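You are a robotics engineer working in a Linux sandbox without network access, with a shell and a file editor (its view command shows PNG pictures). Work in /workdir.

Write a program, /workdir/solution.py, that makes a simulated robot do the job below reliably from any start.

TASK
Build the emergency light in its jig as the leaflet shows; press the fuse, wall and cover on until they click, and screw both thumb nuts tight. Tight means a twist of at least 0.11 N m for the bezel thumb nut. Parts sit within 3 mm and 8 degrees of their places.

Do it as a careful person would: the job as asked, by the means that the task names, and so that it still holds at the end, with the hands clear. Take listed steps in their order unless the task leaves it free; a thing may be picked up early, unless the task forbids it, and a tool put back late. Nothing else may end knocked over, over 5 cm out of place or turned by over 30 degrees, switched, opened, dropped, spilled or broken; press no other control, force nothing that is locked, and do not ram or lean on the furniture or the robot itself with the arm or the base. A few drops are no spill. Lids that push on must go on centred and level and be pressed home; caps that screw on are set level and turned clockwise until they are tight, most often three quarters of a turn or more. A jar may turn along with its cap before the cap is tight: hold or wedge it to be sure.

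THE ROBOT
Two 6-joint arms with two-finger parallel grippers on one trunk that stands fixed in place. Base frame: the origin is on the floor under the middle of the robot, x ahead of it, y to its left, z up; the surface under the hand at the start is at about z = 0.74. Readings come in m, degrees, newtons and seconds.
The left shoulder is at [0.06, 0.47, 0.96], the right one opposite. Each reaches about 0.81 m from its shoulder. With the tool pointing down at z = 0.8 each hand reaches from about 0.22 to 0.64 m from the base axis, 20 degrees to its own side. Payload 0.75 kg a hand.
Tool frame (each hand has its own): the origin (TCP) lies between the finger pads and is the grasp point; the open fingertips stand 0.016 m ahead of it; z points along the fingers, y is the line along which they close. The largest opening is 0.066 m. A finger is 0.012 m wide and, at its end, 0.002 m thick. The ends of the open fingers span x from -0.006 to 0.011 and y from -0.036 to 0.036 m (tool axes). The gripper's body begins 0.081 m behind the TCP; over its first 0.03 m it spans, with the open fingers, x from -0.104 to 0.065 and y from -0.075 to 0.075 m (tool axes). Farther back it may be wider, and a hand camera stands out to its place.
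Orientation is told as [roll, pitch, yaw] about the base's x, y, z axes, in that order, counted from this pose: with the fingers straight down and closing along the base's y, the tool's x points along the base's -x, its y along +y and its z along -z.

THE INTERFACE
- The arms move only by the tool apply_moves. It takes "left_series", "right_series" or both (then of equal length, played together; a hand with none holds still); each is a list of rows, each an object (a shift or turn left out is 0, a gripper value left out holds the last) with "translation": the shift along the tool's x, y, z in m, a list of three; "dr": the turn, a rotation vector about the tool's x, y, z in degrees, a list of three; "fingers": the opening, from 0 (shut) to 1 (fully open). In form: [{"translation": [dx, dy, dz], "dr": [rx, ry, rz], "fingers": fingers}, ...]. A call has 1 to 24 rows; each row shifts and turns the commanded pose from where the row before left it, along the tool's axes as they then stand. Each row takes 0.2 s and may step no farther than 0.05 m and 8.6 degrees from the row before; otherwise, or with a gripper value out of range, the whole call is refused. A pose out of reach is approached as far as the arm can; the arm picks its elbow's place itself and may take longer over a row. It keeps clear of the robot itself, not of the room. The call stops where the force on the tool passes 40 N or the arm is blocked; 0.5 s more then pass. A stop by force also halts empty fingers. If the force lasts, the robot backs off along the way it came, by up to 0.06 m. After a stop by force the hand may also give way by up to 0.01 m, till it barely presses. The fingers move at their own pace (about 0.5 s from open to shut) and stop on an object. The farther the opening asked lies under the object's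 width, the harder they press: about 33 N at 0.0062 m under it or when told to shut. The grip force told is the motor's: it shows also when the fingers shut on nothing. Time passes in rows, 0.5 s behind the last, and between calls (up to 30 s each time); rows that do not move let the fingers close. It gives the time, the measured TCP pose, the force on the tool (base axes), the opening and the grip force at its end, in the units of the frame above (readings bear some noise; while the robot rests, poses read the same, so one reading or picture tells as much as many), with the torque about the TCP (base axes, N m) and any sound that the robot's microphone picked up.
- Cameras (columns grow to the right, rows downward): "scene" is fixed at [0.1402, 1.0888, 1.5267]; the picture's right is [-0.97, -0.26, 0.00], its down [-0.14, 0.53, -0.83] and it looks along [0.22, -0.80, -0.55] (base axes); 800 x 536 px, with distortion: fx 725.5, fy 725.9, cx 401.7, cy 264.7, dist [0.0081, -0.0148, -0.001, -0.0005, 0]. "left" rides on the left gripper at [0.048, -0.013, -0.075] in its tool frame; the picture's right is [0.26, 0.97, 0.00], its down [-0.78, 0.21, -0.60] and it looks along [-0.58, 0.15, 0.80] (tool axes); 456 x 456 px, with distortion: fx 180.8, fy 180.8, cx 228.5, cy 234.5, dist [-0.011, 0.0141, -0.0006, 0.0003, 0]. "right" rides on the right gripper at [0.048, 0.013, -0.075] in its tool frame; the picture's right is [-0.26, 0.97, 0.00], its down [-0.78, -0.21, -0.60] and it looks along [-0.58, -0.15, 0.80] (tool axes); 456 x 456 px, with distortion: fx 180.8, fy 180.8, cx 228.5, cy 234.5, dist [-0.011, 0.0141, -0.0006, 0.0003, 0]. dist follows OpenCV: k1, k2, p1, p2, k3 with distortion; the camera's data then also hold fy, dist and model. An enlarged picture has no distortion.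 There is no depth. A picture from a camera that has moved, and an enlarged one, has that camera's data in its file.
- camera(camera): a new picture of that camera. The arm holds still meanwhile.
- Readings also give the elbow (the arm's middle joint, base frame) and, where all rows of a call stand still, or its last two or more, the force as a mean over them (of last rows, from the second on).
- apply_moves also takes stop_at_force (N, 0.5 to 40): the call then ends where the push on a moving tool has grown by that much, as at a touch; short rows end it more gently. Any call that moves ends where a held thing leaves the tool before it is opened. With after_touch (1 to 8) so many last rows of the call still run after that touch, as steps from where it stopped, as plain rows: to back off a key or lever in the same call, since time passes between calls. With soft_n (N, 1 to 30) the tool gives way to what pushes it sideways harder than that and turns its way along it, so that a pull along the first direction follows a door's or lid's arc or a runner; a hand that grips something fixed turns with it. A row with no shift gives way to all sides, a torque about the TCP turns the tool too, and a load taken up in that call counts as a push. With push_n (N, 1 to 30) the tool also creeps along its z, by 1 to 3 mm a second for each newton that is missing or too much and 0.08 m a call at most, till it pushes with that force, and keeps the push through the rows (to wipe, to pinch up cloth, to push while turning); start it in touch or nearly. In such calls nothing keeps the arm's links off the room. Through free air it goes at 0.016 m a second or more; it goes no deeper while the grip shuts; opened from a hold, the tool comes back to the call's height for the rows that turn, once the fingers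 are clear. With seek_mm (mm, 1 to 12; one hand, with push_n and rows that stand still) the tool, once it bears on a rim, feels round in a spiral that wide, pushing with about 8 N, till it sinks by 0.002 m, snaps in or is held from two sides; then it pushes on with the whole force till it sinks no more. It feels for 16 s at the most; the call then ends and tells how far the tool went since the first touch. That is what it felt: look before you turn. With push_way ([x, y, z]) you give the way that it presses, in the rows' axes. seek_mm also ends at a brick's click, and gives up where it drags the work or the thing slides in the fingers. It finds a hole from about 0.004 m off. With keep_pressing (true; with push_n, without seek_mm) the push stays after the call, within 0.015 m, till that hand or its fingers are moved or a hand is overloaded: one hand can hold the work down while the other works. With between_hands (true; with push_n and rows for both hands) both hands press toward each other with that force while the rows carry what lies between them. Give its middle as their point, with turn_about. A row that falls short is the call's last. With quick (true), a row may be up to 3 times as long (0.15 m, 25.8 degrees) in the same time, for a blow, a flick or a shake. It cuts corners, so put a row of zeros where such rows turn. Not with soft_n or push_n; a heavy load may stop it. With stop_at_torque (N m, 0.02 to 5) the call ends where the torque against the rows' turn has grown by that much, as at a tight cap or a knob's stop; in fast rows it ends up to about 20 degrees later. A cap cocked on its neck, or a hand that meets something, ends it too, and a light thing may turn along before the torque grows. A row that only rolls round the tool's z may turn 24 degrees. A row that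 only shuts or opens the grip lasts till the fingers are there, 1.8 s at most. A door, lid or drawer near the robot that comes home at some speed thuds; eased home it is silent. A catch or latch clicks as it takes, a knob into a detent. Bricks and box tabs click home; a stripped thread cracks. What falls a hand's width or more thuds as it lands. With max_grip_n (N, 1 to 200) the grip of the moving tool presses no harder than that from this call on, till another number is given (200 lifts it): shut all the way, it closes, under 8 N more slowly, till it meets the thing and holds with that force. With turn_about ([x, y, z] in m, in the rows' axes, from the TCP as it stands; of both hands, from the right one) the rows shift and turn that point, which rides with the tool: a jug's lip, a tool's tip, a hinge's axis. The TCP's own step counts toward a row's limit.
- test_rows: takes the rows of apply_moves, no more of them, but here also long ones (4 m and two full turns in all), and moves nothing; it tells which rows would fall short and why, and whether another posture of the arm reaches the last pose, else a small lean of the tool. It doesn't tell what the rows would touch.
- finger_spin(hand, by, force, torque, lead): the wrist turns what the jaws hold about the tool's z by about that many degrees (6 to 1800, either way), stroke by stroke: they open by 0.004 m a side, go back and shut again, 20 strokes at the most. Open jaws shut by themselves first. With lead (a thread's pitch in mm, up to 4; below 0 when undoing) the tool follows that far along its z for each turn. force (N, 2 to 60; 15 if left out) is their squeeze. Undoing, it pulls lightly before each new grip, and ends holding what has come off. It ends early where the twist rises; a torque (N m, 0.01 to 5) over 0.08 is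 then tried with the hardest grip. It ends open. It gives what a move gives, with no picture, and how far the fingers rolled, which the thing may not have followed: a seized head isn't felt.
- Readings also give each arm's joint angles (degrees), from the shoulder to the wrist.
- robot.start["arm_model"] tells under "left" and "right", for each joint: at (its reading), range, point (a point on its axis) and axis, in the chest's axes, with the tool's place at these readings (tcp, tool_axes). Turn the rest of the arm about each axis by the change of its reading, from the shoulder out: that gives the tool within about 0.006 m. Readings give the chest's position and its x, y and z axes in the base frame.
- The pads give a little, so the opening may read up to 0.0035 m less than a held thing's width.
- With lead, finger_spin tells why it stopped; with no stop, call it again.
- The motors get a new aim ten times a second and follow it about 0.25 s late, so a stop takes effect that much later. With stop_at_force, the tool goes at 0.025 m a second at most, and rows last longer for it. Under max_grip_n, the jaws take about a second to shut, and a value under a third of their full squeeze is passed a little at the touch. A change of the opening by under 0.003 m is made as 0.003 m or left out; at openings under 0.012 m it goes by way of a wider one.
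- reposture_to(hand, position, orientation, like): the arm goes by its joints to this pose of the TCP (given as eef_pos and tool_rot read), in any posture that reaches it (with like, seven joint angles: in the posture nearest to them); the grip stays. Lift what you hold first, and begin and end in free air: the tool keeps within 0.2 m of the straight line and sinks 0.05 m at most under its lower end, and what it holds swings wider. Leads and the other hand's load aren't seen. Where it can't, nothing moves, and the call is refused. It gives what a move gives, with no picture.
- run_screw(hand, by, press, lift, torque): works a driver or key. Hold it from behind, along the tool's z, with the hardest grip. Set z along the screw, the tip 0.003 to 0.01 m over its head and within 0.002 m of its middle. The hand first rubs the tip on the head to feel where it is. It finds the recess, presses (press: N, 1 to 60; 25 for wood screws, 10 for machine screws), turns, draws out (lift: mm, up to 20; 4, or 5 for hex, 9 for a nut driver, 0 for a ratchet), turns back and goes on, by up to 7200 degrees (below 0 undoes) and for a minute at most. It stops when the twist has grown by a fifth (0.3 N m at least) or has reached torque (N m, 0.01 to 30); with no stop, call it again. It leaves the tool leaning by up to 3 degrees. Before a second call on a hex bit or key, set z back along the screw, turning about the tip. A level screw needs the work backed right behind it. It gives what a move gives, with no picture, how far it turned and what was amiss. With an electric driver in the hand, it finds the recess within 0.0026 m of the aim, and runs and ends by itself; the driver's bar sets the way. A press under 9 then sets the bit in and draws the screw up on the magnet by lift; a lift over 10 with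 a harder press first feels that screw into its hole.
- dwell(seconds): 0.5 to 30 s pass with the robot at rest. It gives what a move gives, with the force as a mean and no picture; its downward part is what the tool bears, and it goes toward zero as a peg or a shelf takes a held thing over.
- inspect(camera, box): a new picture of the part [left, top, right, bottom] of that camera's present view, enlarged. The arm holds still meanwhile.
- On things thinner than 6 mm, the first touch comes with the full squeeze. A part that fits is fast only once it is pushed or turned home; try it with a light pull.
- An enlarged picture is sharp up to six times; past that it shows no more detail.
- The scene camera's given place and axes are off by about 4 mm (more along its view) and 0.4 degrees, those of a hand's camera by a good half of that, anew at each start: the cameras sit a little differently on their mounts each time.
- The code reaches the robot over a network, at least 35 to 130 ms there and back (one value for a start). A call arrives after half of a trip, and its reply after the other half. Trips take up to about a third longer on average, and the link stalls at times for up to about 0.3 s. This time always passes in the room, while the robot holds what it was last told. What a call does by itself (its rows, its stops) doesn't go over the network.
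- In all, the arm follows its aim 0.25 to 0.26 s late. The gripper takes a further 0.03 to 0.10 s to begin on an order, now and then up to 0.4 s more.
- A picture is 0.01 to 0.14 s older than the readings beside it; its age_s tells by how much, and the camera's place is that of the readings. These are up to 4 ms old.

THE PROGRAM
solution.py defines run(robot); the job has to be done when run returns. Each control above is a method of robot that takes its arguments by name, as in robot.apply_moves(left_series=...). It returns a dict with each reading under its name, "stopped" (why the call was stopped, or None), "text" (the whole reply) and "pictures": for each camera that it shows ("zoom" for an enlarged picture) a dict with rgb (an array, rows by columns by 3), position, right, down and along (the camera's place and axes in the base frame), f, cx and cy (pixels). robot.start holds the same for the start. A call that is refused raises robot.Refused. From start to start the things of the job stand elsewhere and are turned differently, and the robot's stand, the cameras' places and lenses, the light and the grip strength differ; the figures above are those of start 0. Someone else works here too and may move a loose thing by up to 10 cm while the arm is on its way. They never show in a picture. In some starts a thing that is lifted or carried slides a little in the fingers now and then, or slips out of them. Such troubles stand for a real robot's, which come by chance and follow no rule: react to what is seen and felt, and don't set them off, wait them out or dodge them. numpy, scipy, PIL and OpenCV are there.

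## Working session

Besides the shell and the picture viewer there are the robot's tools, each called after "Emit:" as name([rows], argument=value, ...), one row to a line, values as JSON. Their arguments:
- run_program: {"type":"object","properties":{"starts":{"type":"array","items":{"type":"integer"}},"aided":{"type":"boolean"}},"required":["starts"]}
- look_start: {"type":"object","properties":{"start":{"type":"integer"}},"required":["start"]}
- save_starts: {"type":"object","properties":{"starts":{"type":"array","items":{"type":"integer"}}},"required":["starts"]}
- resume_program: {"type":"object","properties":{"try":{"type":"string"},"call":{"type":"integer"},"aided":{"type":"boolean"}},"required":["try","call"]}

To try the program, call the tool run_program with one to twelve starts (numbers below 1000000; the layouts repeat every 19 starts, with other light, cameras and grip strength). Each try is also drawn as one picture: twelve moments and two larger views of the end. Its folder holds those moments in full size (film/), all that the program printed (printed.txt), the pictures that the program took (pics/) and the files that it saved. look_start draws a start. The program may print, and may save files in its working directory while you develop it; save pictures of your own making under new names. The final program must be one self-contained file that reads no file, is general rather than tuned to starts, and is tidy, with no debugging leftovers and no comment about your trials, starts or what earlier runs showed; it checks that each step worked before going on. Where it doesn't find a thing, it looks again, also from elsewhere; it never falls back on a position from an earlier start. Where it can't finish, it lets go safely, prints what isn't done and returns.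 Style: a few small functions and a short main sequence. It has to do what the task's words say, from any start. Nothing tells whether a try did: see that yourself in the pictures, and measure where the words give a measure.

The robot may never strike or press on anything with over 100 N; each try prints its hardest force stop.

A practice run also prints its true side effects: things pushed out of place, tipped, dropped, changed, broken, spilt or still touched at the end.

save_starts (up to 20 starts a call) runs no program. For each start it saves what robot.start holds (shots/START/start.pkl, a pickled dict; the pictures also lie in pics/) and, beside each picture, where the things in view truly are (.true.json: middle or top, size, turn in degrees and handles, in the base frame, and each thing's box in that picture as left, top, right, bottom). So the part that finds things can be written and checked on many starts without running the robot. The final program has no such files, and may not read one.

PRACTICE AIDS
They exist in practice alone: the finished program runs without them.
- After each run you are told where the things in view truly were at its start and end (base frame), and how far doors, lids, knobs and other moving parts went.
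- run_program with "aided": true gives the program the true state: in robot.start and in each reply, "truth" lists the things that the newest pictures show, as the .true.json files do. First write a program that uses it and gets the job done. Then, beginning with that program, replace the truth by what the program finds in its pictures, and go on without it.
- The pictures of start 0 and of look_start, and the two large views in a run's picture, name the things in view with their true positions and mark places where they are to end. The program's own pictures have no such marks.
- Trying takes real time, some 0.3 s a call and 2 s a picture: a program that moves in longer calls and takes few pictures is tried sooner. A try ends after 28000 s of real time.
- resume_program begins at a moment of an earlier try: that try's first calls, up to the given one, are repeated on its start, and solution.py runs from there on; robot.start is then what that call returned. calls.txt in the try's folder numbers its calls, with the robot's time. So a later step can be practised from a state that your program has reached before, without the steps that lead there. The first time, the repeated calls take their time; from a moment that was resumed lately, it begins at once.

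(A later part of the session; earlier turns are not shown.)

```bash
cd /workdir && cat src/f_bench.py
```

```text
# ---------------------------------------------------------------- what stands where

TRAY = TABLE + 4
LOOK_NOISE = spread(0.4, 0.15)
MARGINS = (8, 4, 2, 1)
FRAME = ('jig', 'chassis', 'wall', 'cover', 'sink', 'bezel')


class Thing:
    """A part or fixture: its pose with the doubt in it and, while it is held, its pose in the tool's axes."""

    def __init__(self, name):
        self.name, self.kind = name, KINDS[name.split()[-1]]
        self.shape, self.corners = self.kind.shape, self.kind.shape.corners()
        self.pose = self.cov = self.in_hand = self.level = self.move = None
        self.built, self.clicked, self.missing, self.blanks, self.twists = name == 'jig', False, False, [], []
        self.clear = 0.4 if name in FAINT else 0.56
        self.nested = name in KIT and KIT[name][2] is not NOTHING

    def lies_at(self, T, level=None, doubt=1.5):
        """Notes that it stands upright near T, on the given level or on an unknown one."""
        self.pose, self.level = pose(*T[:2, 3], level or T[2, 3], yaw_of(T)), level
        self.cov = spread([doubt, doubt, 0.3 if level else 2], [0.2, 0.2, doubt * 50 / max(20, self.corners[:, 0].max())])

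    def points(self):
        return moved(self.pose, self.corners)

    def observe(self, view, others, doubts=(LOOK_NOISE,), needed=None):
        """Corrects the pose by a view, with the least of the doubts that will do; tells how well the shape was met."""
        fits = [fit(view, self.shape, self.pose, self.cov + doubt, others) for doubt in doubts]
        k = likeliest(fits)
        record(self.name, view, self.shape, self.pose, fits[k], others)  #DEV
        if fits[k].match >= (needed or self.clear):
            self.pose, self.cov = fits[k].pose, inv(inv(self.cov + doubts[k]) + fits[k].weight)
        return fits[k].match

    def lost(self, why):
        """Notes that it has to be looked for anew."""
        self.missing = True
        return Mishap(why.format(self.name))

    def send_back(self):
        """Makes the place that it was taken from the end of its move."""
        self.move = self.move._replace(ends=self.move.ends[:1] * 2)


class Relief:
    """The height over the bench of some things at their poses, grown by each of the margins."""

    def __init__(self, poses):
        top = np.full(np.ptp(BENCH, axis=0).astype(int)[::-1], TABLE - 3, np.float32)
        faces = [face for thing, T in poses.items()
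                 for face in moved(T, thing.shape.tris if len(thing.shape.tris) else [thing.corners])]
        for face in sorted(faces, key=lambda face: face[:, 2].max()):
            outline = cv2.convexHull((4 * (face[:, :2] - BENCH[0])).astype(np.int32))
            cv2.fillConvexPoly(top, outline, float(face[:, 2].max()), cv2.LINE_8, 2)
        self.grown = {m: cv2.dilate(top, cv2.getStructuringElement(cv2.MORPH_ELLIPSE, (2 * m + 1,) * 2)) for m in MARGINS}

    def headroom(self, points, margin):
        """How far the points could sink before one comes down on something within the margin."""
        top = self.grown[margin]
        i, j = np.clip((points[:, :2] - BENCH[0]).round().astype(int), 0, np.array(top.shape[::-1]) - 1).T
        return (points[:, 2] - top[j, i]).min()

    def margin(self, points):
        return next((m for m in MARGINS if self.headroom(points, m) > m / 2), 0)


class Bench:
    """Both arms, and all that they have found."""

    def __init__(self, robot):
        self.arms = [Arm(robot, 'left'), Arm(robot, 'right')]
        self.things = {name: Thing(name) for name in ['jig', 'leaflet', 'nests', *STEPS]}

    def known(self, *but):
        return [thing for thing in self.things.values() if thing.pose is not None and thing not in but]

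    def seat(self, part):
        """Where a part is to end, by the pose of what it goes on."""
        base = self.things[STEPS[part].base]
        return (base.pose if base.built else self.seat(base.name)) @ STEPS[part].seat

    def work(self):
        """The shape of the jig with all that is built in it; the small parts in it only hide its edges."""
        to_jig = inv(self.things['jig'].pose)
        return sum(((t.shape if t.name in FRAME else t.shape.hiding_only()).at(to_jig @ t.pose)
                    for t in self.known() if t.built), NOTHING)

    def move_work(self, T):
        shift = T @ inv(self.things['jig'].pose)
        for thing in self.known():
            if thing.built:
                thing.pose = shift @ thing.pose

    def relief(self, but, due=False):
        """The bench without one thing, as it is now or as it will be when that part is due."""
        earlier = list(takewhile(lambda name: name != but.name, STEPS)) if due else []
        return Relief({thing: self.seat(thing.name) if thing.name in earlier else thing.pose for thing in self.known(but)})

    def around(self, *things):
        """The shapes that may hide the given things."""
        near = [t for t in self.known(*things) if norm((t.pose - things[0].pose)[:2, 3]) < 170 and t.name != 'leaflet']
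        return sum((t.shape.at(t.pose).hiding_only() for t in near), NOTHING)

    def travel(self, arm, goal, opening=None):
        """Takes the hand up, across and down to the goal, clear of all things, after the other hand has made way."""
        for other in self.arms:
            if other is not arm and norm((other.tcp - parking(other))[:3, 3]) > 60:
                self.cross(other, parking(other))
        self.cross(arm, goal, opening)

    def cross(self, arm, goal, opening=None):
        relief, start = self.relief(arm.held), arm.tcp
        points = np.vstack(hand_points(max(arm.gap, opening or 0)))
        if arm.held:
            points = np.r_[points, moved(arm.held.in_hand, arm.held.corners)]
        floor = TABLE + (30 if len(self.known()) > 3 else 130)
        for height in np.arange(min(start[2, 3], goal[2, 3]), 1200, 15):
            ends = [arm.chain.within_reach(raised(T, max(height - T[2, 3], 0))) for T in (start, goal)]
            path = np.linspace(arm.chain.inverse(ends[0], arm.q + arm.offsets), arm.chain.posture(ends[1]), 25)
            swept = np.vstack([moved(arm.chain.forward(q)[0], points) for q in path])
            if relief.headroom(swept, 8) > 22 and swept[:, 2].min() > floor:
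                break
        if ends[0][2, 3] > start[2, 3] + 2:
            arm.line(ends[0], 30)
        arm.regain_aim()
        arm.swing(ends[1], opening)
        if ends[1][2, 3] > goal[2, 3] + 2:
            arm.line(goal, 30)

    def view_of(self, arm, point, distance, turn=0., lean=0.):
        self.travel(arm, arm.viewpoint(np.array(point, float), distance, turn, lean), 66)

    def survey(self, arm, spots):
        """Views of the bench around the spots, each with the joint angles that it was taken at."""
        views = []
        for x, y in spots:
            self.view_of(arm, (x, y, TRAY), 290, -0.8 * arm.chain.bearing((x, y)))
            for box in ([48, 10, 238, 200], [218, 10, 408, 200]):
                views.append((arm.zoom(box), arm, arm.q))
        return views


def parking(arm):
    return tool(300, np.sign(arm.chain.shoulder[1]) * 420, 980)


# ---------------------------------------------------------------- finding things

def best_views(views, T, count=2):
    """The views that have the pose T nearest to their middle."""
    def offside(view):
        return abs(view.pixels(moved(inv(view.camera) @ T, [0, 0, 10])) - view.size / 2).max()
    return sorted((view for view in views if offside(view) < 225), key=offside)[:count]


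def locate(bench, survey, thing, yaws=None, needed=0.39):
    """Finds a thing in the survey, and takes its edges out of it."""
    def trial(score, T):
        thing.lies_at(T, doubt=2.5)
        matches = [thing.observe(view, bench.around(thing), [spread(1, 0.3)], needed) for view in best_views(survey.views, T)]
        return max(matches, default=0), score, thing.pose, thing.cov

    def rough_match(T):
        return sum(fit(view, thing.shape, T, spread([1.5, 1.5, 1], [0.3, 0.3, 1]), bench.around(thing), tolerance=1).match
                   for view in best_views(survey.views, thing.pose, 3))

    found = survey.search(thing.shape, yaws or (0, 1 if thing.kind.period == ROUND else thing.kind.period), 3)
    trials = [trial(score, T) for score, T in found]
    log('locate', thing.name, [(round(float(m), 2), round(float(s), 2), *T[:3, 3].round().tolist()) for m, s, T, _ in trials])  #DEV
    match, _, thing.pose, thing.cov = max(trials, key=lambda t: t[0] + t[1])
    if match < needed:
        thing.pose = None
        return False
    if thing.kind.period == 360 and not yaws:
        log('  flip', [round(float(rough_match(T)), 2) for T in (thing.pose, thing.pose @ pose(yaw=180))])  #DEV
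        trial(0, max(thing.pose, thing.pose @ pose(yaw=180), key=rough_match))
    survey.erase(thing.points())
    return True


def sight(arm, q, view, thing, doubt, others=NOTHING):
    """Fits a thing in a view and keeps that for the calibration."""
    seen = fit(view, thing.shape, thing.pose, doubt, others)
    record('sight ' + thing.name, view, thing.shape, thing.pose, seen, others)  #DEV
    if seen.match > 0.42 and seen.points > 60:
        arm.sightings.append((q, thing, seen._replace(pose=inv(view.camera) @ seen.pose)))


def find_jig(bench, arm, spots):
    """The jig's pose as the arm sees it before its readings are corrected."""
    jig = bench.things['jig']
    for x, y in spots:
        bench.view_of(arm, (x, y, TRAY), 330)
        view = arm.zoom([88, 0, 368, 280])
        fits = [fit(view, jig.shape, T @ pose(yaw=turn), spread([5, 5, 12], 4))
                for _, T in Survey([view]).search(jig.shape, (0, 180), 2) for turn in (0, 180)]
        log('jig', [round(float(f.match), 2) for f in fits])  #DEV
        seen = max(fits, key=lambda f: f.match)
        if seen.match > 0.52:
            arm.sightings.append((arm.q, jig, seen._replace(pose=inv(view.camera) @ seen.pose)))
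            return seen.pose
    raise Mishap('the jig is not to be seen')


def learn_arms(bench):
    """Finds the jig, and from several views of it and of the fingers the errors in each arm's readings."""
    jig = bench.things['jig']
    spots = [(x, y) for y in (-30, -170, 110) for x in (490, 390, 590)]
    for count, arm in enumerate(bench.arms, 1):
        jig.lies_at(find_jig(bench, arm, spots), TABLE)
        for opening in (16, 66):
            arm.release(opening)
            view = arm.zoom([128, 130, 328, 330])
            view.camera, view.fingers = np.eye(4), NOTHING
            arm.finger_fits.append(fit(view, finger_shape(arm.gap), inv(arm.told_mount), spread(2.5, 0.3)))
        for distance, turn, lean in [(260, 0, 0), (300, 0, -10), (220, -70, 0), (170, 0, 30), (200, 70, 0), (200, 130, 0)]:
            calibrate(bench.arms[:count])
            bench.view_of(arm, jig.pose[:3, 3] + (0, 0, 12), distance, turn, lean)
            view = arm.look(jig.points(), 20)
            sight(arm, arm.q, view, jig, spread(4, 1.5))
        calibrate(bench.arms[:count])
        spots.insert(0, jig.pose[:2, 3])


def find_kit(bench, survey):
    """Finds the tray of small parts by the pattern that they stand in."""
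    things, nests, yaw = {name: bench.things[name] for name in KIT}, bench.things['nests'], yaw_of(bench.things['jig'].pose)
    pattern = sum((things[name].shape.at(pose(x, y)) for name, (x, y, _) in KIT.items()), NOTHING)
    for yaws in ((yaw - 25, yaw + 25), (yaw + 25, yaw + 335)):
        for _, T in survey.search(pattern + nests.shape, yaws, 4, fine=True):
            fits = [fit(view, pattern, T, spread([3, 3, 2], [0.4, 0.4, 1.5])) for view in best_views(survey.views, T, 3)]
            seen = max(fits, key=lambda f: f.match * min(f.points, 500), default=None)
            log('kit', [(round(float(f.match), 2), f.points) for f in fits], T[:3, 3], yaw_of(T))  #DEV
            if seen and seen.match > 0.38:
                nests.lies_at(seen.pose, TRAY)
                for name, (x, y, _) in KIT.items():
                    things[name].lies_at(nests.pose @ pose(x, y), TRAY)
                    survey.erase(things[name].points())
                return


def find_leaflet(bench, views):
    """Finds the leaflet, which stands behind the jig, by its lower edge."""
    leaflet, jig = bench.things['leaflet'], bench.things['jig'].pose
    behind = Survey(views, jig[:2, 3] + np.array([[-100, -450], [400, 450]]))
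    found = behind.search(leaflet.shape, (yaw_of(jig) - 21, yaw_of(jig) + 21), 12)
    log('leaflet', [(round(float(s), 2), *(inv(jig) @ T)[:2, 3].round().tolist(), round(yaw_of(T))) for s, T in found])  #DEV
    leaflet.lies_at(next((T for _, T in found if 130 < (inv(jig) @ T)[1, 3] < 280), jig @ pose(0, 150)), TABLE)


def survey_all(bench, shift=0):
    shots = []
    for arm, (inner, outer) in zip(bench.arms[::-1], [(-130, -360), (100, 310)]):
        spots = [(620, inner), (470, inner), (320, inner), (320, outer), (470, outer), (620, outer)]
        shots += bench.survey(arm, np.add(spots, shift))
    return shots


def take_stock(bench):
    """Looks the bench over for all the parts, and from other places again while one is not found."""
    shots = []
    for shift in (0, 35, -35):
        shots += survey_all(bench, shift)
        checkpoint('shots', bench, shots)  #DEV
        sort_out(bench, shots)
        unseen = [thing.name for thing in bench.things.values() if thing.pose is None]
        if not unseen:
            return
    raise Mishap('not to be seen: ' + ', '.join(unseen))


def sort_out(bench, shots):
    things, views = bench.things, [view for view, _, _ in shots]
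    survey = Survey(views)
    survey.erase(things['jig'].points())
    for name in ('chassis', 'wall', 'cover'):
        locate(bench, survey, things[name])
    find_kit(bench, survey)
    for thing in bench.known(things['jig'], things['nests']):
        thing.level = TRAY
        for view, arm, q in shots:
            if best_views([view], thing.pose):
                sight(arm, q, view, thing, spread(2, [0.3, 0.3, 1]), bench.around(thing))
    calibrate(bench.arms)
    for view, arm, q in shots:
        view.camera = arm.chain.forward(q + arm.offsets)[0] @ arm.mount
    find_leaflet(bench, views)
    survey = Survey(views)
    for thing in bench.known():
        thing.lies_at(thing.pose, thing.level)
        survey.erase(thing.points())
    for name in ('sink', 'bezel', 'left cup', 'right cup', 'left led', 'right led', 'lens'):
        locate(bench, survey, things[name])


def spot_again(bench, thing, last, views, area):
    """Finds a thing among the others, turned much as it was or else any way."""
    survey = Survey(views, area)
    for other in bench.known(bench.things['nests']):
        survey.erase(other.points(), 2)
    for blank in thing.blanks[1:]:
        survey.erase(moved(blank, thing.corners), 2)
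    return locate(bench, survey, thing, (yaw_of(last) - 40, yaw_of(last) + 41)) or locate(bench, survey, thing)


def find_again(bench, thing):
    """Looks for a thing around its last place, and then all over the bench."""
    last, thing.pose, thing.built = (thing.blanks + [thing.pose])[0], None, False
    arm, (x, y) = min(bench.arms, key=lambda arm: norm(arm.chain.shoulder - last[:3, 3])), last[:2, 3].round()
    for shift in (None, 30, -30):
        shots = bench.survey(arm, [(x + 60, y), (x - 60, y)]) if shift is None else survey_all(bench, shift)
        checkpoint('again%d' % SPY.n, bench, shots)  #DEV
        area = np.clip([(x - 150, y - 150), (x + 150, y + 150)], *BENCH) if shift is None else BENCH
        if spot_again(bench, thing, last, [view for view, _, _ in shots], area):
            thing.missing = False
            return
    thing.pose = last
    raise Mishap(f'the {thing.name} is not to be seen')


def work_has_moved(bench, arm):
    """Looks for the jig from above; where it stands elsewhere, all that is built in it is taken to have gone along."""
    jig = bench.things['jig']
    bench.view_of(arm, jig.pose[:3, 3], 380)
    view, yaw = arm.zoom([88, 0, 368, 280]), yaw_of(jig.pose)
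    guesses = [jig.pose] + [T for _, T in Survey([view]).search(jig.shape, (yaw - 40, yaw + 41), 2)]
    fits = [fit(view, bench.work(), T, spread([4, 4, 2], [0.3, 0.3, 2])) for T in guesses]
    seen, before = fits[likeliest(fits)], jig.pose
    record('jig again', view, bench.work(), before, seen, NOTHING)  #DEV
    if seen.match > 0.4:
        bench.move_work(seen.pose)
    return norm(gap_between(before, jig.pose)) > 10
```

```bash
cd /workdir && cat src/h_work.py && cat src/c_parts.py
```

```text
# ---------------------------------------------------------------- looking at the work

FIRM_HOLD = spread([0.5, 0.25, 0.5], [0.7, 1, 0.7])
LOOSE_HOLD = spread([4.5, 0.5, 4], [2, 6, 2])
SLID_DOWN = spread([0, 0, 6], 0)


def look_at(bench, arm, thing, *doubts):
    """Looks whether a thing lies where it is thought to, give or take the doubts, and notes just where."""
    view = arm.look(thing.points(), 8 + 2 * max(doubts))
    return thing.observe(view, bench.around(thing), [LOOK_NOISE + spread([d, d, 0], [0, 0, d]) for d in doubts]) >= thing.clear


def look_at_work(bench, arm, points, afresh=False):
    """A view of the points, by which the jig with all that is built in it is put right for this arm's posture."""
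    view, jig = arm.look(points, 25 if afresh else 12), bench.things['jig']
    held = arm.held.shape.at(arm.tcp @ arm.held.in_hand) if arm.held else NOTHING
    guess = pose(*jig.pose[:2, 3], TABLE, yaw_of(jig.pose)) if afresh else jig.pose
    doubt = spread([2.5, 2.5, 1.2], [0.3, 0.3, 1]) if afresh else spread([0.7, 0.7, 0.5], [0.15, 0.15, 0.4])
    seen = fit(view, bench.work(), guess, carried(doubt, inv(guess) @ pose(*np.mean(points, 0))), held)
    record('work', view, bench.work(), guess, seen, held)  #DEV
    if seen.match > 0.3:
        bench.move_work(seen.pose)
    return view, seen.match > 0.3 and seen.points > 100


def look_at_held(bench, arm, view):
    """Corrects where the part sits in the fingers, be it where it was or slid a little."""
    thing = arm.held
    thing.pose, frame = arm.tcp @ thing.in_hand, inv(thing.in_hand) @ PINCH
    covs = carried(FIRM_HOLD, frame), carried(FIRM_HOLD, frame) + SLID_DOWN, carried(LOOSE_HOLD, frame)
    fits = [fit(view, thing.shape, thing.pose, cov, bench.around(thing)) for cov in covs]
    seen = fits[likeliest(fits)]
    record('held ' + thing.name, view, thing.shape, thing.pose, seen, bench.around(thing))  #DEV
    log('   held', [round(float(f.match), 2) for f in fits])  #DEV
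    if seen.match > 0.7 * thing.clear:
        thing.pose, thing.in_hand = seen.pose, inv(arm.tcp) @ seen.pose


def look_at_seated(bench, arm, thing, afresh=False):
    """Notes how a part sits that has just been let go; gives its shift and turn from the seat, or None if it is not seen."""
    thing.built = False
    view, _ = look_at_work(bench, arm, np.r_[thing.points(), moved(bench.seat(thing.name), thing.corners)], afresh)
    seat, others = bench.seat(thing.name), bench.around(thing)
    turn = pose(yaw=round(yaw_of(inv(seat) @ thing.pose) / thing.kind.period) * thing.kind.period)
    fits = [fit(view, thing.shape, seat, spread([0.4, 0.4, 0.5], 0.7), others),
            fit(view, thing.shape, raised(seat, 3), spread([0.5, 0.5, 4], 1.5), others),
            fit(view, thing.shape, thing.pose @ inv(turn), spread(2.5, 3), others)]
    seen, thing.built = fits[likeliest(fits)], True
    record('seated ' + thing.name, view, thing.shape, seat, seen, others)  #DEV
    log('   seated', [(round(float(f.match), 2), untwist(inv(seat) @ f.pose)) for f in fits])  #DEV
    log('   truth', truth_of(thing), truth_of(bench.things['chassis']))  #DEV
    if seen.match > thing.clear:
        off = untwist(inv(seat) @ seen.pose)
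        thing.pose, thing.cov, thing.missing = seat if norm(off) < 1 else seen.pose, spread(0.5, 0.7), False
        return off


# ---------------------------------------------------------------- picking up and putting down

def reach_for(bench, thing, move):
    """Brings the open fingers down on both sides of a part."""
    arm, grasp, tip = move.arm, move.grasp, PINCH[:3, 3]
    thing.pose = move.ends[0]
    depth = thing.corners[:, 2].max() - (grasp.tool @ PINCH)[2, 3]

    def hold(height=0.):
        return raised(thing.pose @ grasp.tool, height)

    bench.travel(arm, hold(depth + 40), 66)
    if not look_at(bench, arm, thing, 3, 9):
        thing.blanks.append(thing.pose)
        raise thing.lost('the {} is not where it was')
    relief, openings = bench.relief(thing), [min(opening_for(grasp) + more, 66) for more in (10, 5, 0)]
    if norm(gap_between(move.ends[0], thing.pose)) > 10 and np.isinf(strain(arm, hold(), openings[-1], 20, relief)):
        raise Mishap(f'the {thing.name} has been moved')
    opening = max(openings, key=lambda gap: min(relief.margin(moved(hold(), hand_points(gap)[0])), 4))
    arm.balks.append(hold())
    for attempt in range(3):
        arm.line(hold(min(depth, 20) + 8), opening=opening, touching=attempt > 0)
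        if not look_at(bench, arm, thing, attempt) and look_at(bench, arm, thing, 6):
            continue
        arm.settle(hold(min(depth, 20) + 6), tip, 1.2, 4)
        arm.line(hold(0.5), 10)
        log('   down', opening, gap_between(hold() @ PINCH, arm.tcp @ PINCH))  #DEV
        if (arm.tcp - hold())[2, 3] < 5:
            arm.settle(hold(), tip, 0.9, 1.2, tries=3)
            look_at(bench, arm, thing, 0)
            arm.balks.pop()
            return
    raise thing.lost('the fingers do not get down beside the {}')


def pick(bench, thing, move):
    arm, grasp = move.arm, move.grasp
    reach_for(bench, thing, move)
    slip = untwist(inv(arm.tcp @ PINCH) @ thing.pose @ grasp.tool @ PINCH)
    arm.clamp()
    log('  gripped', thing.name, 'gap %.1f' % arm.gap, 'width', grasp.width, 'slip', slip, arm.reply[arm.side + '_grip_force'])  #DEV
    if not -4.5 < arm.gap - grasp.width < 2.5:
        raise thing.lost('the fingers missed the {}')
    thing.in_hand = PINCH @ twist(slip * [1, 0, 1, 0, 1, 0]) @ inv(grasp.tool @ PINCH)
    arm.held, thing.move, thing.built, thing.blanks = thing, move._replace(ends=(thing.pose, move.ends[1])), False, []


def let_go(arm, built=False):
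    thing = arm.held
    arm.press(0, PINCH[:3, 3])
    thing.pose, thing.built, arm.held = arm.tcp @ thing.in_hand, built, None
    arm.release(opening_for(thing.move.grasp))
    arm.line(raised(arm.tcp, 35), 12, touching=True)


def set_down(bench, move):
    arm, thing, place = move.arm, move.arm.held, move.ends[1]
    bench.travel(arm, raised(place, 25) @ inv(thing.in_hand))
    look_at_held(bench, arm, arm.look(moved(arm.tcp @ thing.in_hand, thing.corners)))
    arm.line(raised(place, 9) @ inv(thing.in_hand))
    arm.settle(raised(place, 8) @ inv(thing.in_hand), thing.in_hand[:3, 3], 2, 5, 80)
    arm.line(raised(place, -6) @ inv(thing.in_hand), 4)
    let_go(arm)
    thing.lies_at(thing.pose)
    if not look_at(bench, arm, thing, 1, 6):
        raise thing.lost('the {} did not stay where it was put')


def insert(bench, move):
    """Brings the held part down into its seat; where it lands on a rim, it is rocked, and then lifted and aimed anew."""
    arm, thing = move.arm, move.arm.held
    step, size = STEPS[thing.name], max(thing.corners[:, 0].max(), 20)
    turn = pose(yaw=yaw_of(inv(bench.seat(thing.name)) @ move.ends[1]))
    entered = step.entry - (1.3 if thing.name in PRESSES else 2.5)

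    def goal(height):
        return raised(bench.seat(thing.name) @ turn, height) @ inv(thing.in_hand)

    def height():
        log('    at', gap_between(bench.seat(thing.name) @ turn, arm.tcp @ thing.in_hand), arm.reply[arm.side + '_ft_force'])  #DEV
        return (arm.tcp @ thing.in_hand - bench.seat(thing.name))[2, 3]

    def look(afresh=False):
        mouth = moved(raised(bench.seat(thing.name), step.entry), thing.corners * [1, 1, 0])
        view, seen = look_at_work(bench, arm, np.r_[moved(arm.tcp @ thing.in_hand, thing.corners), mouth], afresh)
        look_at_held(bench, arm, view)
        return seen

    bench.travel(arm, goal(step.drop + 22))
    if not look(afresh=True):
        bench.travel(arm, pose(-75) @ goal(step.drop + 40))
        if not look(afresh=True) and work_has_moved(bench, next(other for other in bench.arms if other is not arm)):
            thing.send_back()
            raise Mishap('the jig has been moved')
        bench.travel(arm, goal(step.drop + 22))
    if step.drop > step.entry + 5:
        arm.line(goal(step.drop + 6))
        arm.settle(goal(step.drop + 5), thing.in_hand[:3, 3], 1.2, 4, size)
    inward, clicks = pose(*0.7 * unit((arm.chain.shoulder - arm.tcp[:3, 3])[:2])), arm.clicks
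    for attempt in range(6):
        arm.line(goal(step.entry + 7), 10, touching=attempt > 0)
        look()
        arm.settle(goal(step.entry + 4), thing.in_hand[:3, 3], 1.1, 3, size, 1)
        arm.wiggle(inward @ goal(step.entry - 6), 8, 1.3 + 0.15 * attempt)
        if entered < height() < step.entry + 3:
            log('    ROCK')  #DEV
            arm.rock(goal(height()), thing.in_hand[:3, 3])
        if height() < entered and norm((arm.tcp @ thing.in_hand - bench.seat(thing.name))[:2, 3]) < 5:
            break
    else:
        if not thing.nested:
            thing.send_back()
        raise Mishap(f'the {thing.name} does not go in')
    with suppress(Mishap):
        if height() > 1:
            arm.wiggle(goal(-4), step.entry - 1, 0.5, 1 + (step.entry > 12), touching=True)
        if height() > 2 and thing.name not in PRESSES:
            log('    ROCK2')  #DEV
            arm.rock(goal(height()), thing.in_hand[:3, 3])
        for force in (5, 8):
            if height() > 1.5 and 'nut' not in thing.name:
                arm.press(force, PINCH[:3, 3])
        if thing.name in ('fuse', 'cover') and arm.clicks == clicks:
            arm.press_to_click(PINCH[:3, 3])
    log('  INSERT', thing.name, height(), 'attempt', attempt)  #DEV
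    let_go(arm, built=True)
    thing.clicked = arm.clicks > clicks


def press_home(bench, thing):
    """Presses on the middle of a part, harder and harder, until it clicks."""
    move = cheapest(all_moves(bench, thing, PRESSES[thing.name]), thing, thing.pose, bench.relief(thing))
    if move.arm is None:
        raise Mishap(f'no arm can press the {thing.name}')
    arm, tip, spot, gap = move.arm, PINCH[:3, 3], inv(thing.pose) @ move.ends[0] @ move.grasp.tool, move.grasp.width
    bench.travel(arm, raised(thing.pose @ spot, 25), gap)
    look_at_work(bench, arm, thing.points(), afresh=True)
    arm.line(raised(thing.pose @ spot, 10))
    arm.settle(raised(thing.pose @ spot, 9), tip, 1.2, 3)
    arm.line(raised(thing.pose @ spot, 0 if gap else -4), 4)
    clicks = arm.clicks
    if gap:
        arm.clamp(outward=True)
        log('    spread', arm.gap, gap_between(thing.pose @ spot @ PINCH, arm.tcp @ PINCH))  #DEV
    arm.press_to_click(tip)
    thing.clicked |= arm.clicks > clicks
    arm.press(0, tip)
    arm.release()
    arm.line(raised(arm.tcp, 30), 12, touching=True)
    return arm


def screw_down(bench, nut):
    """Turns a nut in strokes about its stud, until it is down and the twist has grown by more than makes it tight."""
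    move = plan_strokes(bench, nut)
    arm, first, sweep = move.arm, yaw_of(move.ends[0]), yaw_of(inv(move.ends[1]) @ move.ends[0])
    yaws, lead = np.linspace(first, first - sweep, 1 + int(sweep / 7.5)), np.zeros(3)

    def hold(yaw, height=0.):
        return pose(*(nut.pose[:3, 3] + lead + (0, 0, height)), yaw) @ move.grasp.tool

    def height():
        view, _ = look_at_work(bench, arm, nut.points())
        nut.observe(view, bench.around(nut), [spread(0.6, 0.15)])
        return (nut.pose - bench.seat(nut.name))[2, 3]

    nut.lies_at(nut.pose)
    reach_for(bench, nut, move)
    now = height()
    down = max(now, 0) - THREAD / 2
    for stroke in range(int(9 * 360 / sweep)):
        miss = gap_between(hold(first) @ PINCH, arm.tcp @ PINCH)[:3] + lead
        if stroke:
            arm.clamp()
            if arm.gap < move.grasp.width - 6:
                raise nut.lost('the {} is not on its stud')
        arm.trace([hold(yaw, -1.5) for yaw in yaws[1:]], touching=True)
        nut.twists.append(arm.reply[arm.side + '_moment'][2])
        force = arm.reply[arm.side + '_grip_force'], arm.gap  #DEV
        arm.release(opening_for(move.grasp))
        lead -= 0.5 * miss
        arm.trace([hold(yaw) for yaw in yaws[-2::-1]], touching=True)
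        if stroke % 2:
            now = height()
        log('  stroke', stroke, 'twist', nut.twists[-1], 'left %.1f' % (now + THREAD), 'miss', miss, force)  #DEV
        if now < down and min(nut.twists[-3:]) > np.median(nut.twists[:9]) + TIGHT:
            return arm.line(raised(arm.tcp, 35), 12, touching=True)
    raise Mishap(f'the {nut.name} does not get tight')


# ---------------------------------------------------------------- the parts (origin in the middle of the foot)

FACING_FRONT = twist([0, 0, 0, 90, 0, 0])


def body(grown=0.):
    return rect(138 + 2 * grown, 77 + 2 * grown, 30 + grown, 19.8 + grown)


def pocket(w, d, z0, z1, x=0., y=0., wall=2., lead=1.):
    """A socket with a lead-in; round where d is None."""
    ring = (lambda g: disc(w + 2 * g)) if d is None else (lambda g: rect(w + 2 * g, d + 2 * g))
    return loft([(ring(wall), z0), (ring(wall), z1), (ring(lead), z1), (ring(0), z1 - lead), (ring(0), z0)], x, y)


def nest(w, d, h):
    return tube(disc(w + 2.4), disc(w), 0, h) if d is None else tube(rect(w + 2.4, d + 2.4), rect(w, d), 0, h)


def both_ends(make, x):
    return make(-x) + make(x)


def jig_shape():
    rim = loft([(body(5.8), 12), (body(5.8), 17.3), (body(1.8), 17.3), (body(0.4), 15.9), (body(0.4), 12)])
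    return block(rect(174, 110.6, 7.5), 1.7, 12) + rim + block(rect(70, 8.7), 12, 12.1, 0, -50.7)


def chassis_shape():
    lip = loft([(body(-3.9), 6), (body(-3.9), 9.3), (body(-5.1), 10.5), (body(-5.4), 10.5), (body(-5.4), 6)])
    tower = tube(rect(40.4, 36, 17.99, 0), rect(34, 29.6, 14.79, 0), 6, 30, -28.15)
    return (block(body(), 0, 6) + lip + tower
            + pocket(14.7, 8.7, 6, 16.1, -22.9, 25.5) + pocket(14.7, 8.7, 6, 16.1, -22.9, -25.5)
            + pocket(28.6, 28.6, 6, 15.1, 11.05, 14.05) + pocket(34.7, 6.6, 6, 14, 12.05, -18.95)
            + pocket(16.65, None, 6, 15.1, 48.1, 14.05) + pocket(13.6, 11.6, 6, 15, 50.1, -14.95))


def wall_shape():
    def path(g):
        o, w, d = body(g), 69 + g, 38.5 + g
        notch = np.array([-14.01, -14, 14, 14.01])
        return np.vstack([o[:30], np.c_[28 + notch, [-d] * 4], o[30:], np.c_[[w] * 4, notch]])
    top = np.full(48, 55.5)
    top[[31, 32, 45, 46]] = 21.7
    return loft([(path(0), 0), (path(0), top), (path(-3.4), top), (path(-3.4), 0)])


def cover_shape():
    post = [(11.5, 6), (11.5, 66.6), (4.8, 66.6), (4.8, 81), (0, 81)]
    faint = block(body(-3.9), 0, 4.4) + tube(rect(90, 50.2), rect(84.7, 44.7), 6, 19.6) + block(rect(85, 45), 6, 15.8)
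    return block(body(), 4.4, 6) + faint.hiding_only() + both_ends(lambda x: lathe(post, x), 56)


def contact_shape():
    hook = block(rect(8, 2), 14, 26, 0, -14).hiding_only()
    return block(rect(13.7, 7.8), 0, 38) + block(rect(8, 9), 25.6, 26, 0, -8.5) + hook


def relay_shape():
    pins = [(-8, 0, 0.8, 6.3), (0, 0, 0.8, 6.3), (8.5, 0, 6.3, 0.8), (0, 8.4, 6.3, 0.8), (0, -8.4, 6.3, 0.8)]
    return sum((block(rect(w, d), 25, 37, x, y).hiding_only() for x, y, w, d in pins), block(rect(27.9, 27.2), 0, 24.8))


def board_shape():
    can = [(5.6, 0.3), (5.6, 6.2), (0, 6.2)]
    return (block(rect(34, 5.9), 0, 8) + block(rect(34, 1.6), 8, 26, 0, 0.5) + block(rect(10.5, 5.5), 12.2, 22.3, -8.4, -3)
            + (lathe(can, 4, 20.9) + lathe(can, 11.5, 20.9)).at(FACING_FRONT))


def panel_shape(z, face, back):
    insert = lathe([(face, 3.7), (face, 5.9), (0, 5.9)], 0, z) + lathe([(0, -12.1), (back, -12.1), (back, -3.7)], 0, z)
    return (block(rect(27.4, 3.1), 0, 34) + block(rect(33.9, 1.6), 0, 29, 0, 2.9) + block(rect(33.9, 1.6), 0, 29, 0, -2.9)
            + insert.at(FACING_FRONT))


def sink_shape():
    return block(rect(84, 44), 0, 16) + both_ends(lambda x: pocket(24.7, None, 16, 20, x, wall=1.05), 20.5)


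def lens_shape():
    """Clear: it hides nothing, and its bosses show through."""
    solid = block(rect(84, 43.7), 5, 13.4) + both_ends(lambda x: lathe([(32, 0), (0, 0)], x), 20.5)
    return Shape(solid.tris[:0], solid.edges, solid.normals)


def bezel_shape():
    def ear(x):
        return block(rect(19, 19.8), 8.2, 11.8, np.sign(x) * 55.5) + lathe([(6.2, 11.81), (0, 11.81)], x)
    return loft([(rect(91.8, 51.8), 0), (rect(91.8, 51.8), 12), (rect(76, 36), 12), (rect(76, 36), 8)]) + both_ends(ear, 56)


def leaflet_shape():
    return loft([(None, 0)] + [(rect(420, 1), z) for z in range(0, 298, 9)]).at(pose(z=8) @ twist([0, 0, 0, -32, 0, 0]))


# A hold: where the fingertips are, the turn of the closing line from the part's y, the width between the fingers,
# and how much worse it is than the best.
Hold = namedtuple('Hold', 'x y z turn width cost', defaults=[0])
Kind = namedtuple('Kind', 'shape period holds')
ROUND = 15
FAINT = ('chassis', 'wall', 'cover', 'lens')
KINDS = {
    'jig': Kind(jig_shape(), 360, []),
    'leaflet': Kind(leaflet_shape(), 360, []),
    'chassis': Kind(chassis_shape(), 360, [Hold(-17, 0, 18.5, 0, 36), Hold(-28.15, 0, 17.5, 90, 40.4)]),
    'contact': Kind(contact_shape(), 360, [Hold(0, 0, 27, 90, 13.7), Hold(0, 0, 28.5, 0, 7.8)]),
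    'board': Kind(board_shape(), 360, [Hold(-7, -2.2, 14, 0, 7.1)]),
    'relay': Kind(relay_shape(), 360, [Hold(0, 0, 12, 0, 27.2), Hold(0, 0, 12, 90, 27.9)]),
    'fuse': Kind(block(rect(12.8, 10.7), 0, 22.3) + block(rect(12.8, 10.7), 22.3, 23.8), 180,
                 [Hold(0, 0, 13, 0, 10.7), Hold(0, 0, 13, 90, 12.8)]),
    'capacitor': Kind(lathe([(0, 0), (16, 0), (16, 25.2), (14.4, 26), (12.1, 26), (12.1, 26.05), (0, 26.05)]), ROUND,
                      [Hold(0, 0, 13, 0, 16)]),
    'wall': Kind(wall_shape(), 360, [Hold(0, -36.8, 38, 0, 3.4), Hold(0, 36.8, 38, 0, 3.4), Hold(-67.3, 0, 38, 90, 3.4, 8)]),
    'switch': Kind(panel_shape(17.4, 22.7, 18.1), 360, [Hold(0, 0, 30.2, 0, 3.1)]),
    'socket': Kind(panel_shape(15.2, 14.1, 9.3), 360, [Hold(0, 0, 24.5, 0, 7.4)]),
    'cover': Kind(cover_shape(), 360, [Hold(x, 0, 8, 0, 50.2, abs(x) / 18) for x in (0, -18, 18)]
                  + [Hold(x, 0, 35, turn, 11.5, 14) for x in (-56, 56) for turn in (45, 90, 135)]),
    'sink': Kind(sink_shape(), 180, [Hold(x, 0, 6.5, 0, 44, (x / 12) ** 2) for x in (0, -12, 12, -22, 22, -32, 32)]),
    'led': Kind(lathe([(0, 0), (24, 0), (24, 14), (23, 14.5), (15.7, 14.5), (15.7, 16), (0, 16)]), ROUND,
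                [Hold(0, 0, 6.5, 0, 24)]),
    'cup': Kind(lathe([(35.2, 0), (37.1, 13.7), (39.1, 24), (35.5, 24), (30.6, 14), (29.7, 0)]), ROUND,
                [Hold(0, 0, 10, 0, 38)]),
    'lens': Kind(lens_shape(), 180, [Hold(x, 0, 5, 0, 43.7, (x / 20) ** 2) for x in (0, -12, 12, -24, 24, -34, 34)]),
    'bezel': Kind(bezel_shape(), 180, [Hold(x, 0, 2.5, 0, 51.8, abs(x) / 24) for x in (0, -12, 12, -24, 24)]
                  + [Hold(x, 0, 3, 90, 27, 14) for x in (-51.5, 51.5)]),
    'nut': Kind(lathe([(0, 0), (8.9, 0), (8.9, 8.1), (17.8, 8.1), (17.8, 18.9), (15.6, 20), (5.6, 20), (5.6, 8)]), ROUND,
                [Hold(0, 0, 8, 0, 17.8)]),
}

# The tray of small parts: the place of each, and the nest that keeps it upright.
KIT = {
    'black contact': (-84.4, -66, nest(16.4, 10.4, 8)), 'relay': (-27, -66, NOTHING),
    'capacitor': (30.3, -66, nest(18.4, None, 5)), 'fuse': (82.4, -66, nest(15.4, 13.4, 5)),
    'red contact': (-84.4, 0.3, nest(16.4, 10.4, 8)), 'board': (-26.6, -0.3, nest(36.4, 7.2, 7)),
    'right nut': (34.3, 0, NOTHING), 'left nut': (84.4, 0, NOTHING),
    'switch': (-63.5, 72, nest(36.4, 9.6, 5)), 'socket': (8, 72, nest(36.4, 9.6, 5)),
}
KINDS['nests'] = Kind(sum((shape.at(pose(x, y)) for x, y, shape in KIT.values()), NOTHING), 360, [])

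# The leaflet's steps: what each part goes on, its seat there, the depth that it slides in, and the height from
# which it has to come straight down.
Step = namedtuple('Step', 'base seat entry drop')
STEPS = {
    'chassis': Step('jig', pose(0, 0, 12), 5.3, 5),
    'black contact': Step('chassis', pose(-22.9, -25.5, 6, 180), 10.1, 24),
    'red contact': Step('chassis', pose(-22.9, 25.5, 6), 10.1, 24),
    'board': Step('chassis', pose(12.05, -18.95, 6), 8, 24),
    'relay': Step('chassis', pose(11.05, 14.05, 6), 9.1, 24),
    'fuse': Step('chassis', pose(50.1, -14.95, 6), 9, 10),
    'capacitor': Step('chassis', pose(48.1, 14.05, 6), 9.1, 10),
    'wall': Step('chassis', pose(0, 0, 6), 4.5, 38),
    'socket': Step('wall', pose(67.3, 0, 21.7, 90), 33.8, 34),
    'switch': Step('wall', pose(28, -36.8, 21.7), 33.8, 34),
    'cover': Step('wall', pose(0, 0, 51.5), 4, 5),
    'sink': Step('cover', pose(0, 0, 15.8), 3.8, 10),
    'left led': Step('sink', pose(-20.5, 0, 16), 4, 10),
    'right led': Step('sink', pose(20.5, 0, 16), 4, 16),
    'left cup': Step('sink', pose(-20.5, 0, 16), 14.5, 16),
    'right cup': Step('sink', pose(20.5, 0, 16), 14.5, 24),
    'lens': Step('cover', pose(0, 0, 52.3), 5, 28),
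    'bezel': Step('cover', pose(0, 0, 58.4), 16.4, 17),
    'left nut': Step('cover', pose(-56, 0, 76.2), 6.8, 8),
    'right nut': Step('cover', pose(56, 0, 76.2), 6.8, 8),
}
THREAD, TIGHT = 4.7, 0.12

# Where the fingertips press on the parts that click; inside the wall they spread to bear on both its long sides.
PRESSES = {
    'fuse': [Hold(0, 0, 23.8, turn, 0) for turn in (0, 45, 90, 135)],
    'wall': [Hold(0, 0, 46, 0, 42)],
    'cover': [Hold(0, 0, 15.8, turn, 0) for turn in (0, 45, 90, 135)],
}
```

```bash
cd /workdir && cat dev/harness.py dev/whole.py dev/mk.sh dev/final.sh dev/l.sh; cat /tmp/t50.py; echo ------; cat /tmp/t51.py
```

```text
# ================================================================ DEV HARNESS
import pickle, time, signal, traceback, sys, os, json
np.set_printoptions(precision=2, suppress=True, linewidth=220)
LOG = open('log.txt', 'a')
SPY = None
RECORDS = []


def log(*a):
    LOG.write(' '.join(map(str, ['[%d %.0f]' % (SPY.n, SPY.clock) if SPY else '', *a])) + '\n'); LOG.flush()


def record(name, view, shape, before, seen, others):
    if name.startswith('sight') and not os.environ.get('ALLREC'):
        return
    d = untwist(inv(before) @ seen.pose)
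    k = len(RECORDS)
    RECORDS.append(name)
    log('  fit#%d %s m=%.2f n=%d d=%s' % (k, name, seen.match, seen.points, d))
    os.makedirs('fits', exist_ok=True)
    to = inv(view.camera)
    P, _ = edge_points(view, shape, to @ seen.pose, others.at(to))
    with open('fits/%04d.pkl' % k, 'wb') as f:
        pickle.dump(dict(name=name, n=SPY.n if SPY else 0, jpg=cv2.imencode('.jpg', view.rgb, [1, 93])[1], f=view.f, centre=view.centre,
                         camera=view.camera, before=before, pose=seen.pose, match=seen.match,
                         uv=view.pixels(moved(to @ seen.pose, P)).astype(np.float32), gap=getattr(view, 'gap', None),
                         mount=getattr(view, 'mount', None), scene=getattr(view, 'scene', None)), f)


def checkpoint(tag, bench, shots=None):
    arms = [dict({k: v for k, v in vars(a).items() if k not in ('robot', 'chain', 'sightings', 'finger_fits', 'held', 'reply', 'lens')},
                 held=a.held and a.held.name, chain=vars(a.chain), lens={k: v for k, v in a.lens.items() if k != 'rgb'},
                 reply={k: v for k, v in a.reply.items() if k != 'pictures'},
                 sightings=[(q, t.name, tuple(s)) for q, t, s in a.sightings], finger_fits=[tuple(s) for s in a.finger_fits]) for a in bench.arms]
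    things = {n: {k: v for k, v in vars(t).items() if k not in ('kind', 'shape', 'corners')} for n, t in bench.things.items()}
    for d in things.values():
        m = d.get('move')
        d['move'] = m and (m.cost, bench.arms.index(m.arm), tuple(m.grasp), m.ends)
    sh = [(dict(rgb=v.rgb, f=v.f, cx=v.centre[0], cy=v.centre[1]), v.camera, vars(v.fingers), bench.arms.index(a), q) for v, a, q in shots or []]
    things['$'] = {k: v for k, v in vars(bench).items() if k not in ('arms', 'things')}
    pickle.dump((arms, things, sh, SPY.n, dict(SPY.truth)), open('ck_%s.pkl' % tag.replace(' ', '_'), 'wb'))
    log('CHECKPOINT', tag, 'call', SPY.n)


def restore(path, robot):
    arms, things, sh, n, truth = pickle.load(open(path, 'rb'))
    b = Bench.__new__(Bench)
    b.things, b.arms = {}, []
    vars(b).update(things.pop('$', {}))
    for name, d in things.items():
        b.things[name] = Thing(name)
        vars(b.things[name]).update(d)
    for d in arms:
        a = Arm.__new__(Arm)
        vars(a).update(dict(clicks=0, opening=66, sag=np.zeros(6), balks=[]), **d)
        a.robot, a.held, a.chain = robot, d['held'] and b.things[d['held']], Chain.__new__(Chain)
        vars(a.chain).update(d['chain'])
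        a.sightings, a.finger_fits = [(q, b.things[t], Fit(*s)) for q, t, s in d['sightings']], [Fit(*s) for s in d['finger_fits']]
        if not hasattr(a, 'told_shift'):
            read = camera_pose(a.lens) @ inv(a.told_mount)
            a.told_mount = pose(*CAMERA_PLACE[a.side], rot=a.told_mount[:3, :3])
            a.told_shift = (camera_pose(a.lens) - read @ a.told_mount)[:3, 3]
        b.arms.append(a)
    for t in b.things.values():
        t.move = t.move and Move(t.move[0], b.arms[t.move[1]], Grasp(*t.move[2]), t.move[3])
    if robot:
        robot.n, robot.truth = n, truth
    return b, [(View(p, c, Shape(**f)), b.arms[i], q) for p, c, f, i, q in sh], truth


TRUE = {'chassis': 'light chassis', 'sink': 'heat sink', 'lens': 'lamp lens', 'cup': 'reflector cup', 'led': 'led module', 'bezel': 'lens bezel',
        'red contact': 'red battery contact', 'black contact': 'black battery contact', 'relay': 'changeover relay', 'board': 'charger board',
        'capacitor': 'capacitor', 'switch': 'switch panel', 'socket': 'socket panel', 'wall': 'housing wall', 'cover': 'lamp cover', 'fuse': 'fuse', 'nut': 'nut', 'jig': 'jig'}


def truth_of(thing):
    key = TRUE.get(thing.name) or TRUE[thing.name.split()[-1]]
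    c = [t for t in SPY.last.get('truth') or [] if key in t['name']]
    if c:
        t = min(c, key=lambda t: norm(np.array(t['centre'][:2]) * 1000 - thing.pose[:2, 3]))
        return np.array(t['centre']) * 1000, 'yaw', t['yaw'], 'tilt', t.get('tilt'), t['foot_top_z']


class Timeout(BaseException):
    pass


def _alarm(*a):
    raise Timeout()


class Spy:
    def __init__(s, robot):
        s.r, s.n, s.start, s.Refused, s.t0, s.truth, s.clock, s.last = robot, 0, robot.start, robot.Refused, time.time(), {}, 0, robot.start
        s.see(robot.start)

    def see(s, r):
        for t in r.get('truth') or []:
            s.truth[(t['name'], tuple(t['centre']))] = dict(t, call=s.n)

    def __getattr__(s, name):
        if name.startswith('__'):
        f = getattr(s.r, name)

        def call(**k):
            if time.time() - s.t0 > LIMIT:
                raise Timeout()
            s.n += 1
            r = f(**k)
            s.clock = r.get('clock', s.clock)
            s.last = r
            s.see(r)
            extra = [l for l in r['text'].split('\n') if not l.startswith(('clock', 'left_', 'right_', 'chest', 'left joints', 'right joints', 'truth', 'stops so far'))]
            if (extra and name != 'inspect') or r.get('heard'):
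                log('TEXT', name, extra, repr(r.get('heard')))
            return r
        return call


_run = globals().get('run')


def run(robot):
    global SPY
    signal.signal(signal.SIGALRM, _alarm)
    signal.alarm(LIMIT + 60)
    SPY = spy = Spy(robot)
    try:
        dev_run(spy)
    except Timeout:
        print('WATCHDOG')
        traceback.print_exc(file=LOG)
    except Exception:
        traceback.print_exc(file=LOG)
        print('Trace', traceback.format_exc()[-300:])
    signal.alarm(0)
    LOG.flush()
    print('END calls', spy.n, 'clock', spy.clock, 'real', round(time.time() - spy.t0), 'cpu', round(time.process_time()))
LIMIT=4000
def dev_run(robot):
    _run(robot)
#!/bin/bash
# mk.sh experiment.py : builds a dev solution.py
cd /workdir; cat src/*.py dev/harness.py $1 > solution.py; python -c "import ast;ast.parse(open('solution.py').read())"
#!/bin/bash
# builds the stand-alone program
cd /workdir; cat src/*.py | grep -v '#DEV' > ${1:-solution.py}; python -c "import ast;ast.parse(open('${1:-solution.py}').read())"
#!/bin/bash
# l.sh run from to [extra grep -v]
grep -v "CHECKPOINT\|${4:-fit#\|settle}" /workdir/runs/$1/log.txt | sed 's/array(//g; s/  */ /g' | uniq | cut -c1-260 | awk -F'[][ ]' -v a=$2 -v b=$3 '$2>=a && $2<=b'
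exec(open('/workdir/dev/lib2.py').read())
QUIET=True
rng=np.random.default_rng(1)
def load(run):
    b,_,_=restore('/workdir/runs/%s/ck_after_find_the_parts.pkl'%run,None)
    return b
b=load('047_start66'); s=b.things['sink']; s.pose=pose(606,-42,740,-27)
m=cheapest(all_moves(b,s),s,s.pose,b.relief(s)); print('66:',m.cost,m.arm and m.arm.side,m.arm and (m.grasp.tool@PINCH)[:3,3],m.arm and np.degrees(np.arcsin(-m.grasp.tool[2,0])))
for st in map(int,sys.argv[1].split(',')):
    b=load('047_start%d'%st); t=time.time(); shade=[x.name for x in in_the_shade(b)]; out=[]
    t=time.time()-t
    for n in ('sink','lens','bezel','left cup','right cup','left led','right led'):
        s=b.things[n]; home=s.pose; rel=b.relief(s,due=n not in shade); bad=tot=0
        for a in range(0,360,45):
            s.pose=pose(65*np.cos(np.radians(a)),65*np.sin(np.radians(a)))@home
            foot=moved(s.pose,s.corners*[1,1,0])+[0,0,5]
            if foot[:,0].min()<262 or b.relief(s).headroom(foot,8)<0: continue
            tot+=1; bad+=np.isinf(fetching_cost(b,s,rel))
        s.pose=home; out.append('%s %d/%d'%(n,bad,tot))
    print(st,shade,'%.1fs'%t,out,flush=True)
------
exec(open('/workdir/dev/lib2.py').read())
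QUIET=True
for run in sys.argv[1].split(','):
    b,_,_=restore('/workdir/runs/%s/ck_after_find_the_parts.pkl'%run,None)
    out=[]
    for t in b.known():
        if t.name in STEPS:
            now,due=fetching_cost(b,t,b.relief(t)),fetching_cost(b,t,b.relief(t,due=True))
            if due>now+.5 or due>5: out.append('%s (%d,%d) %.1f>%.1f'%(t.name,*t.pose[:2,3],now,due))
    print(run,b.things['jig'].pose[:2,3].round(),out,flush=True)
```

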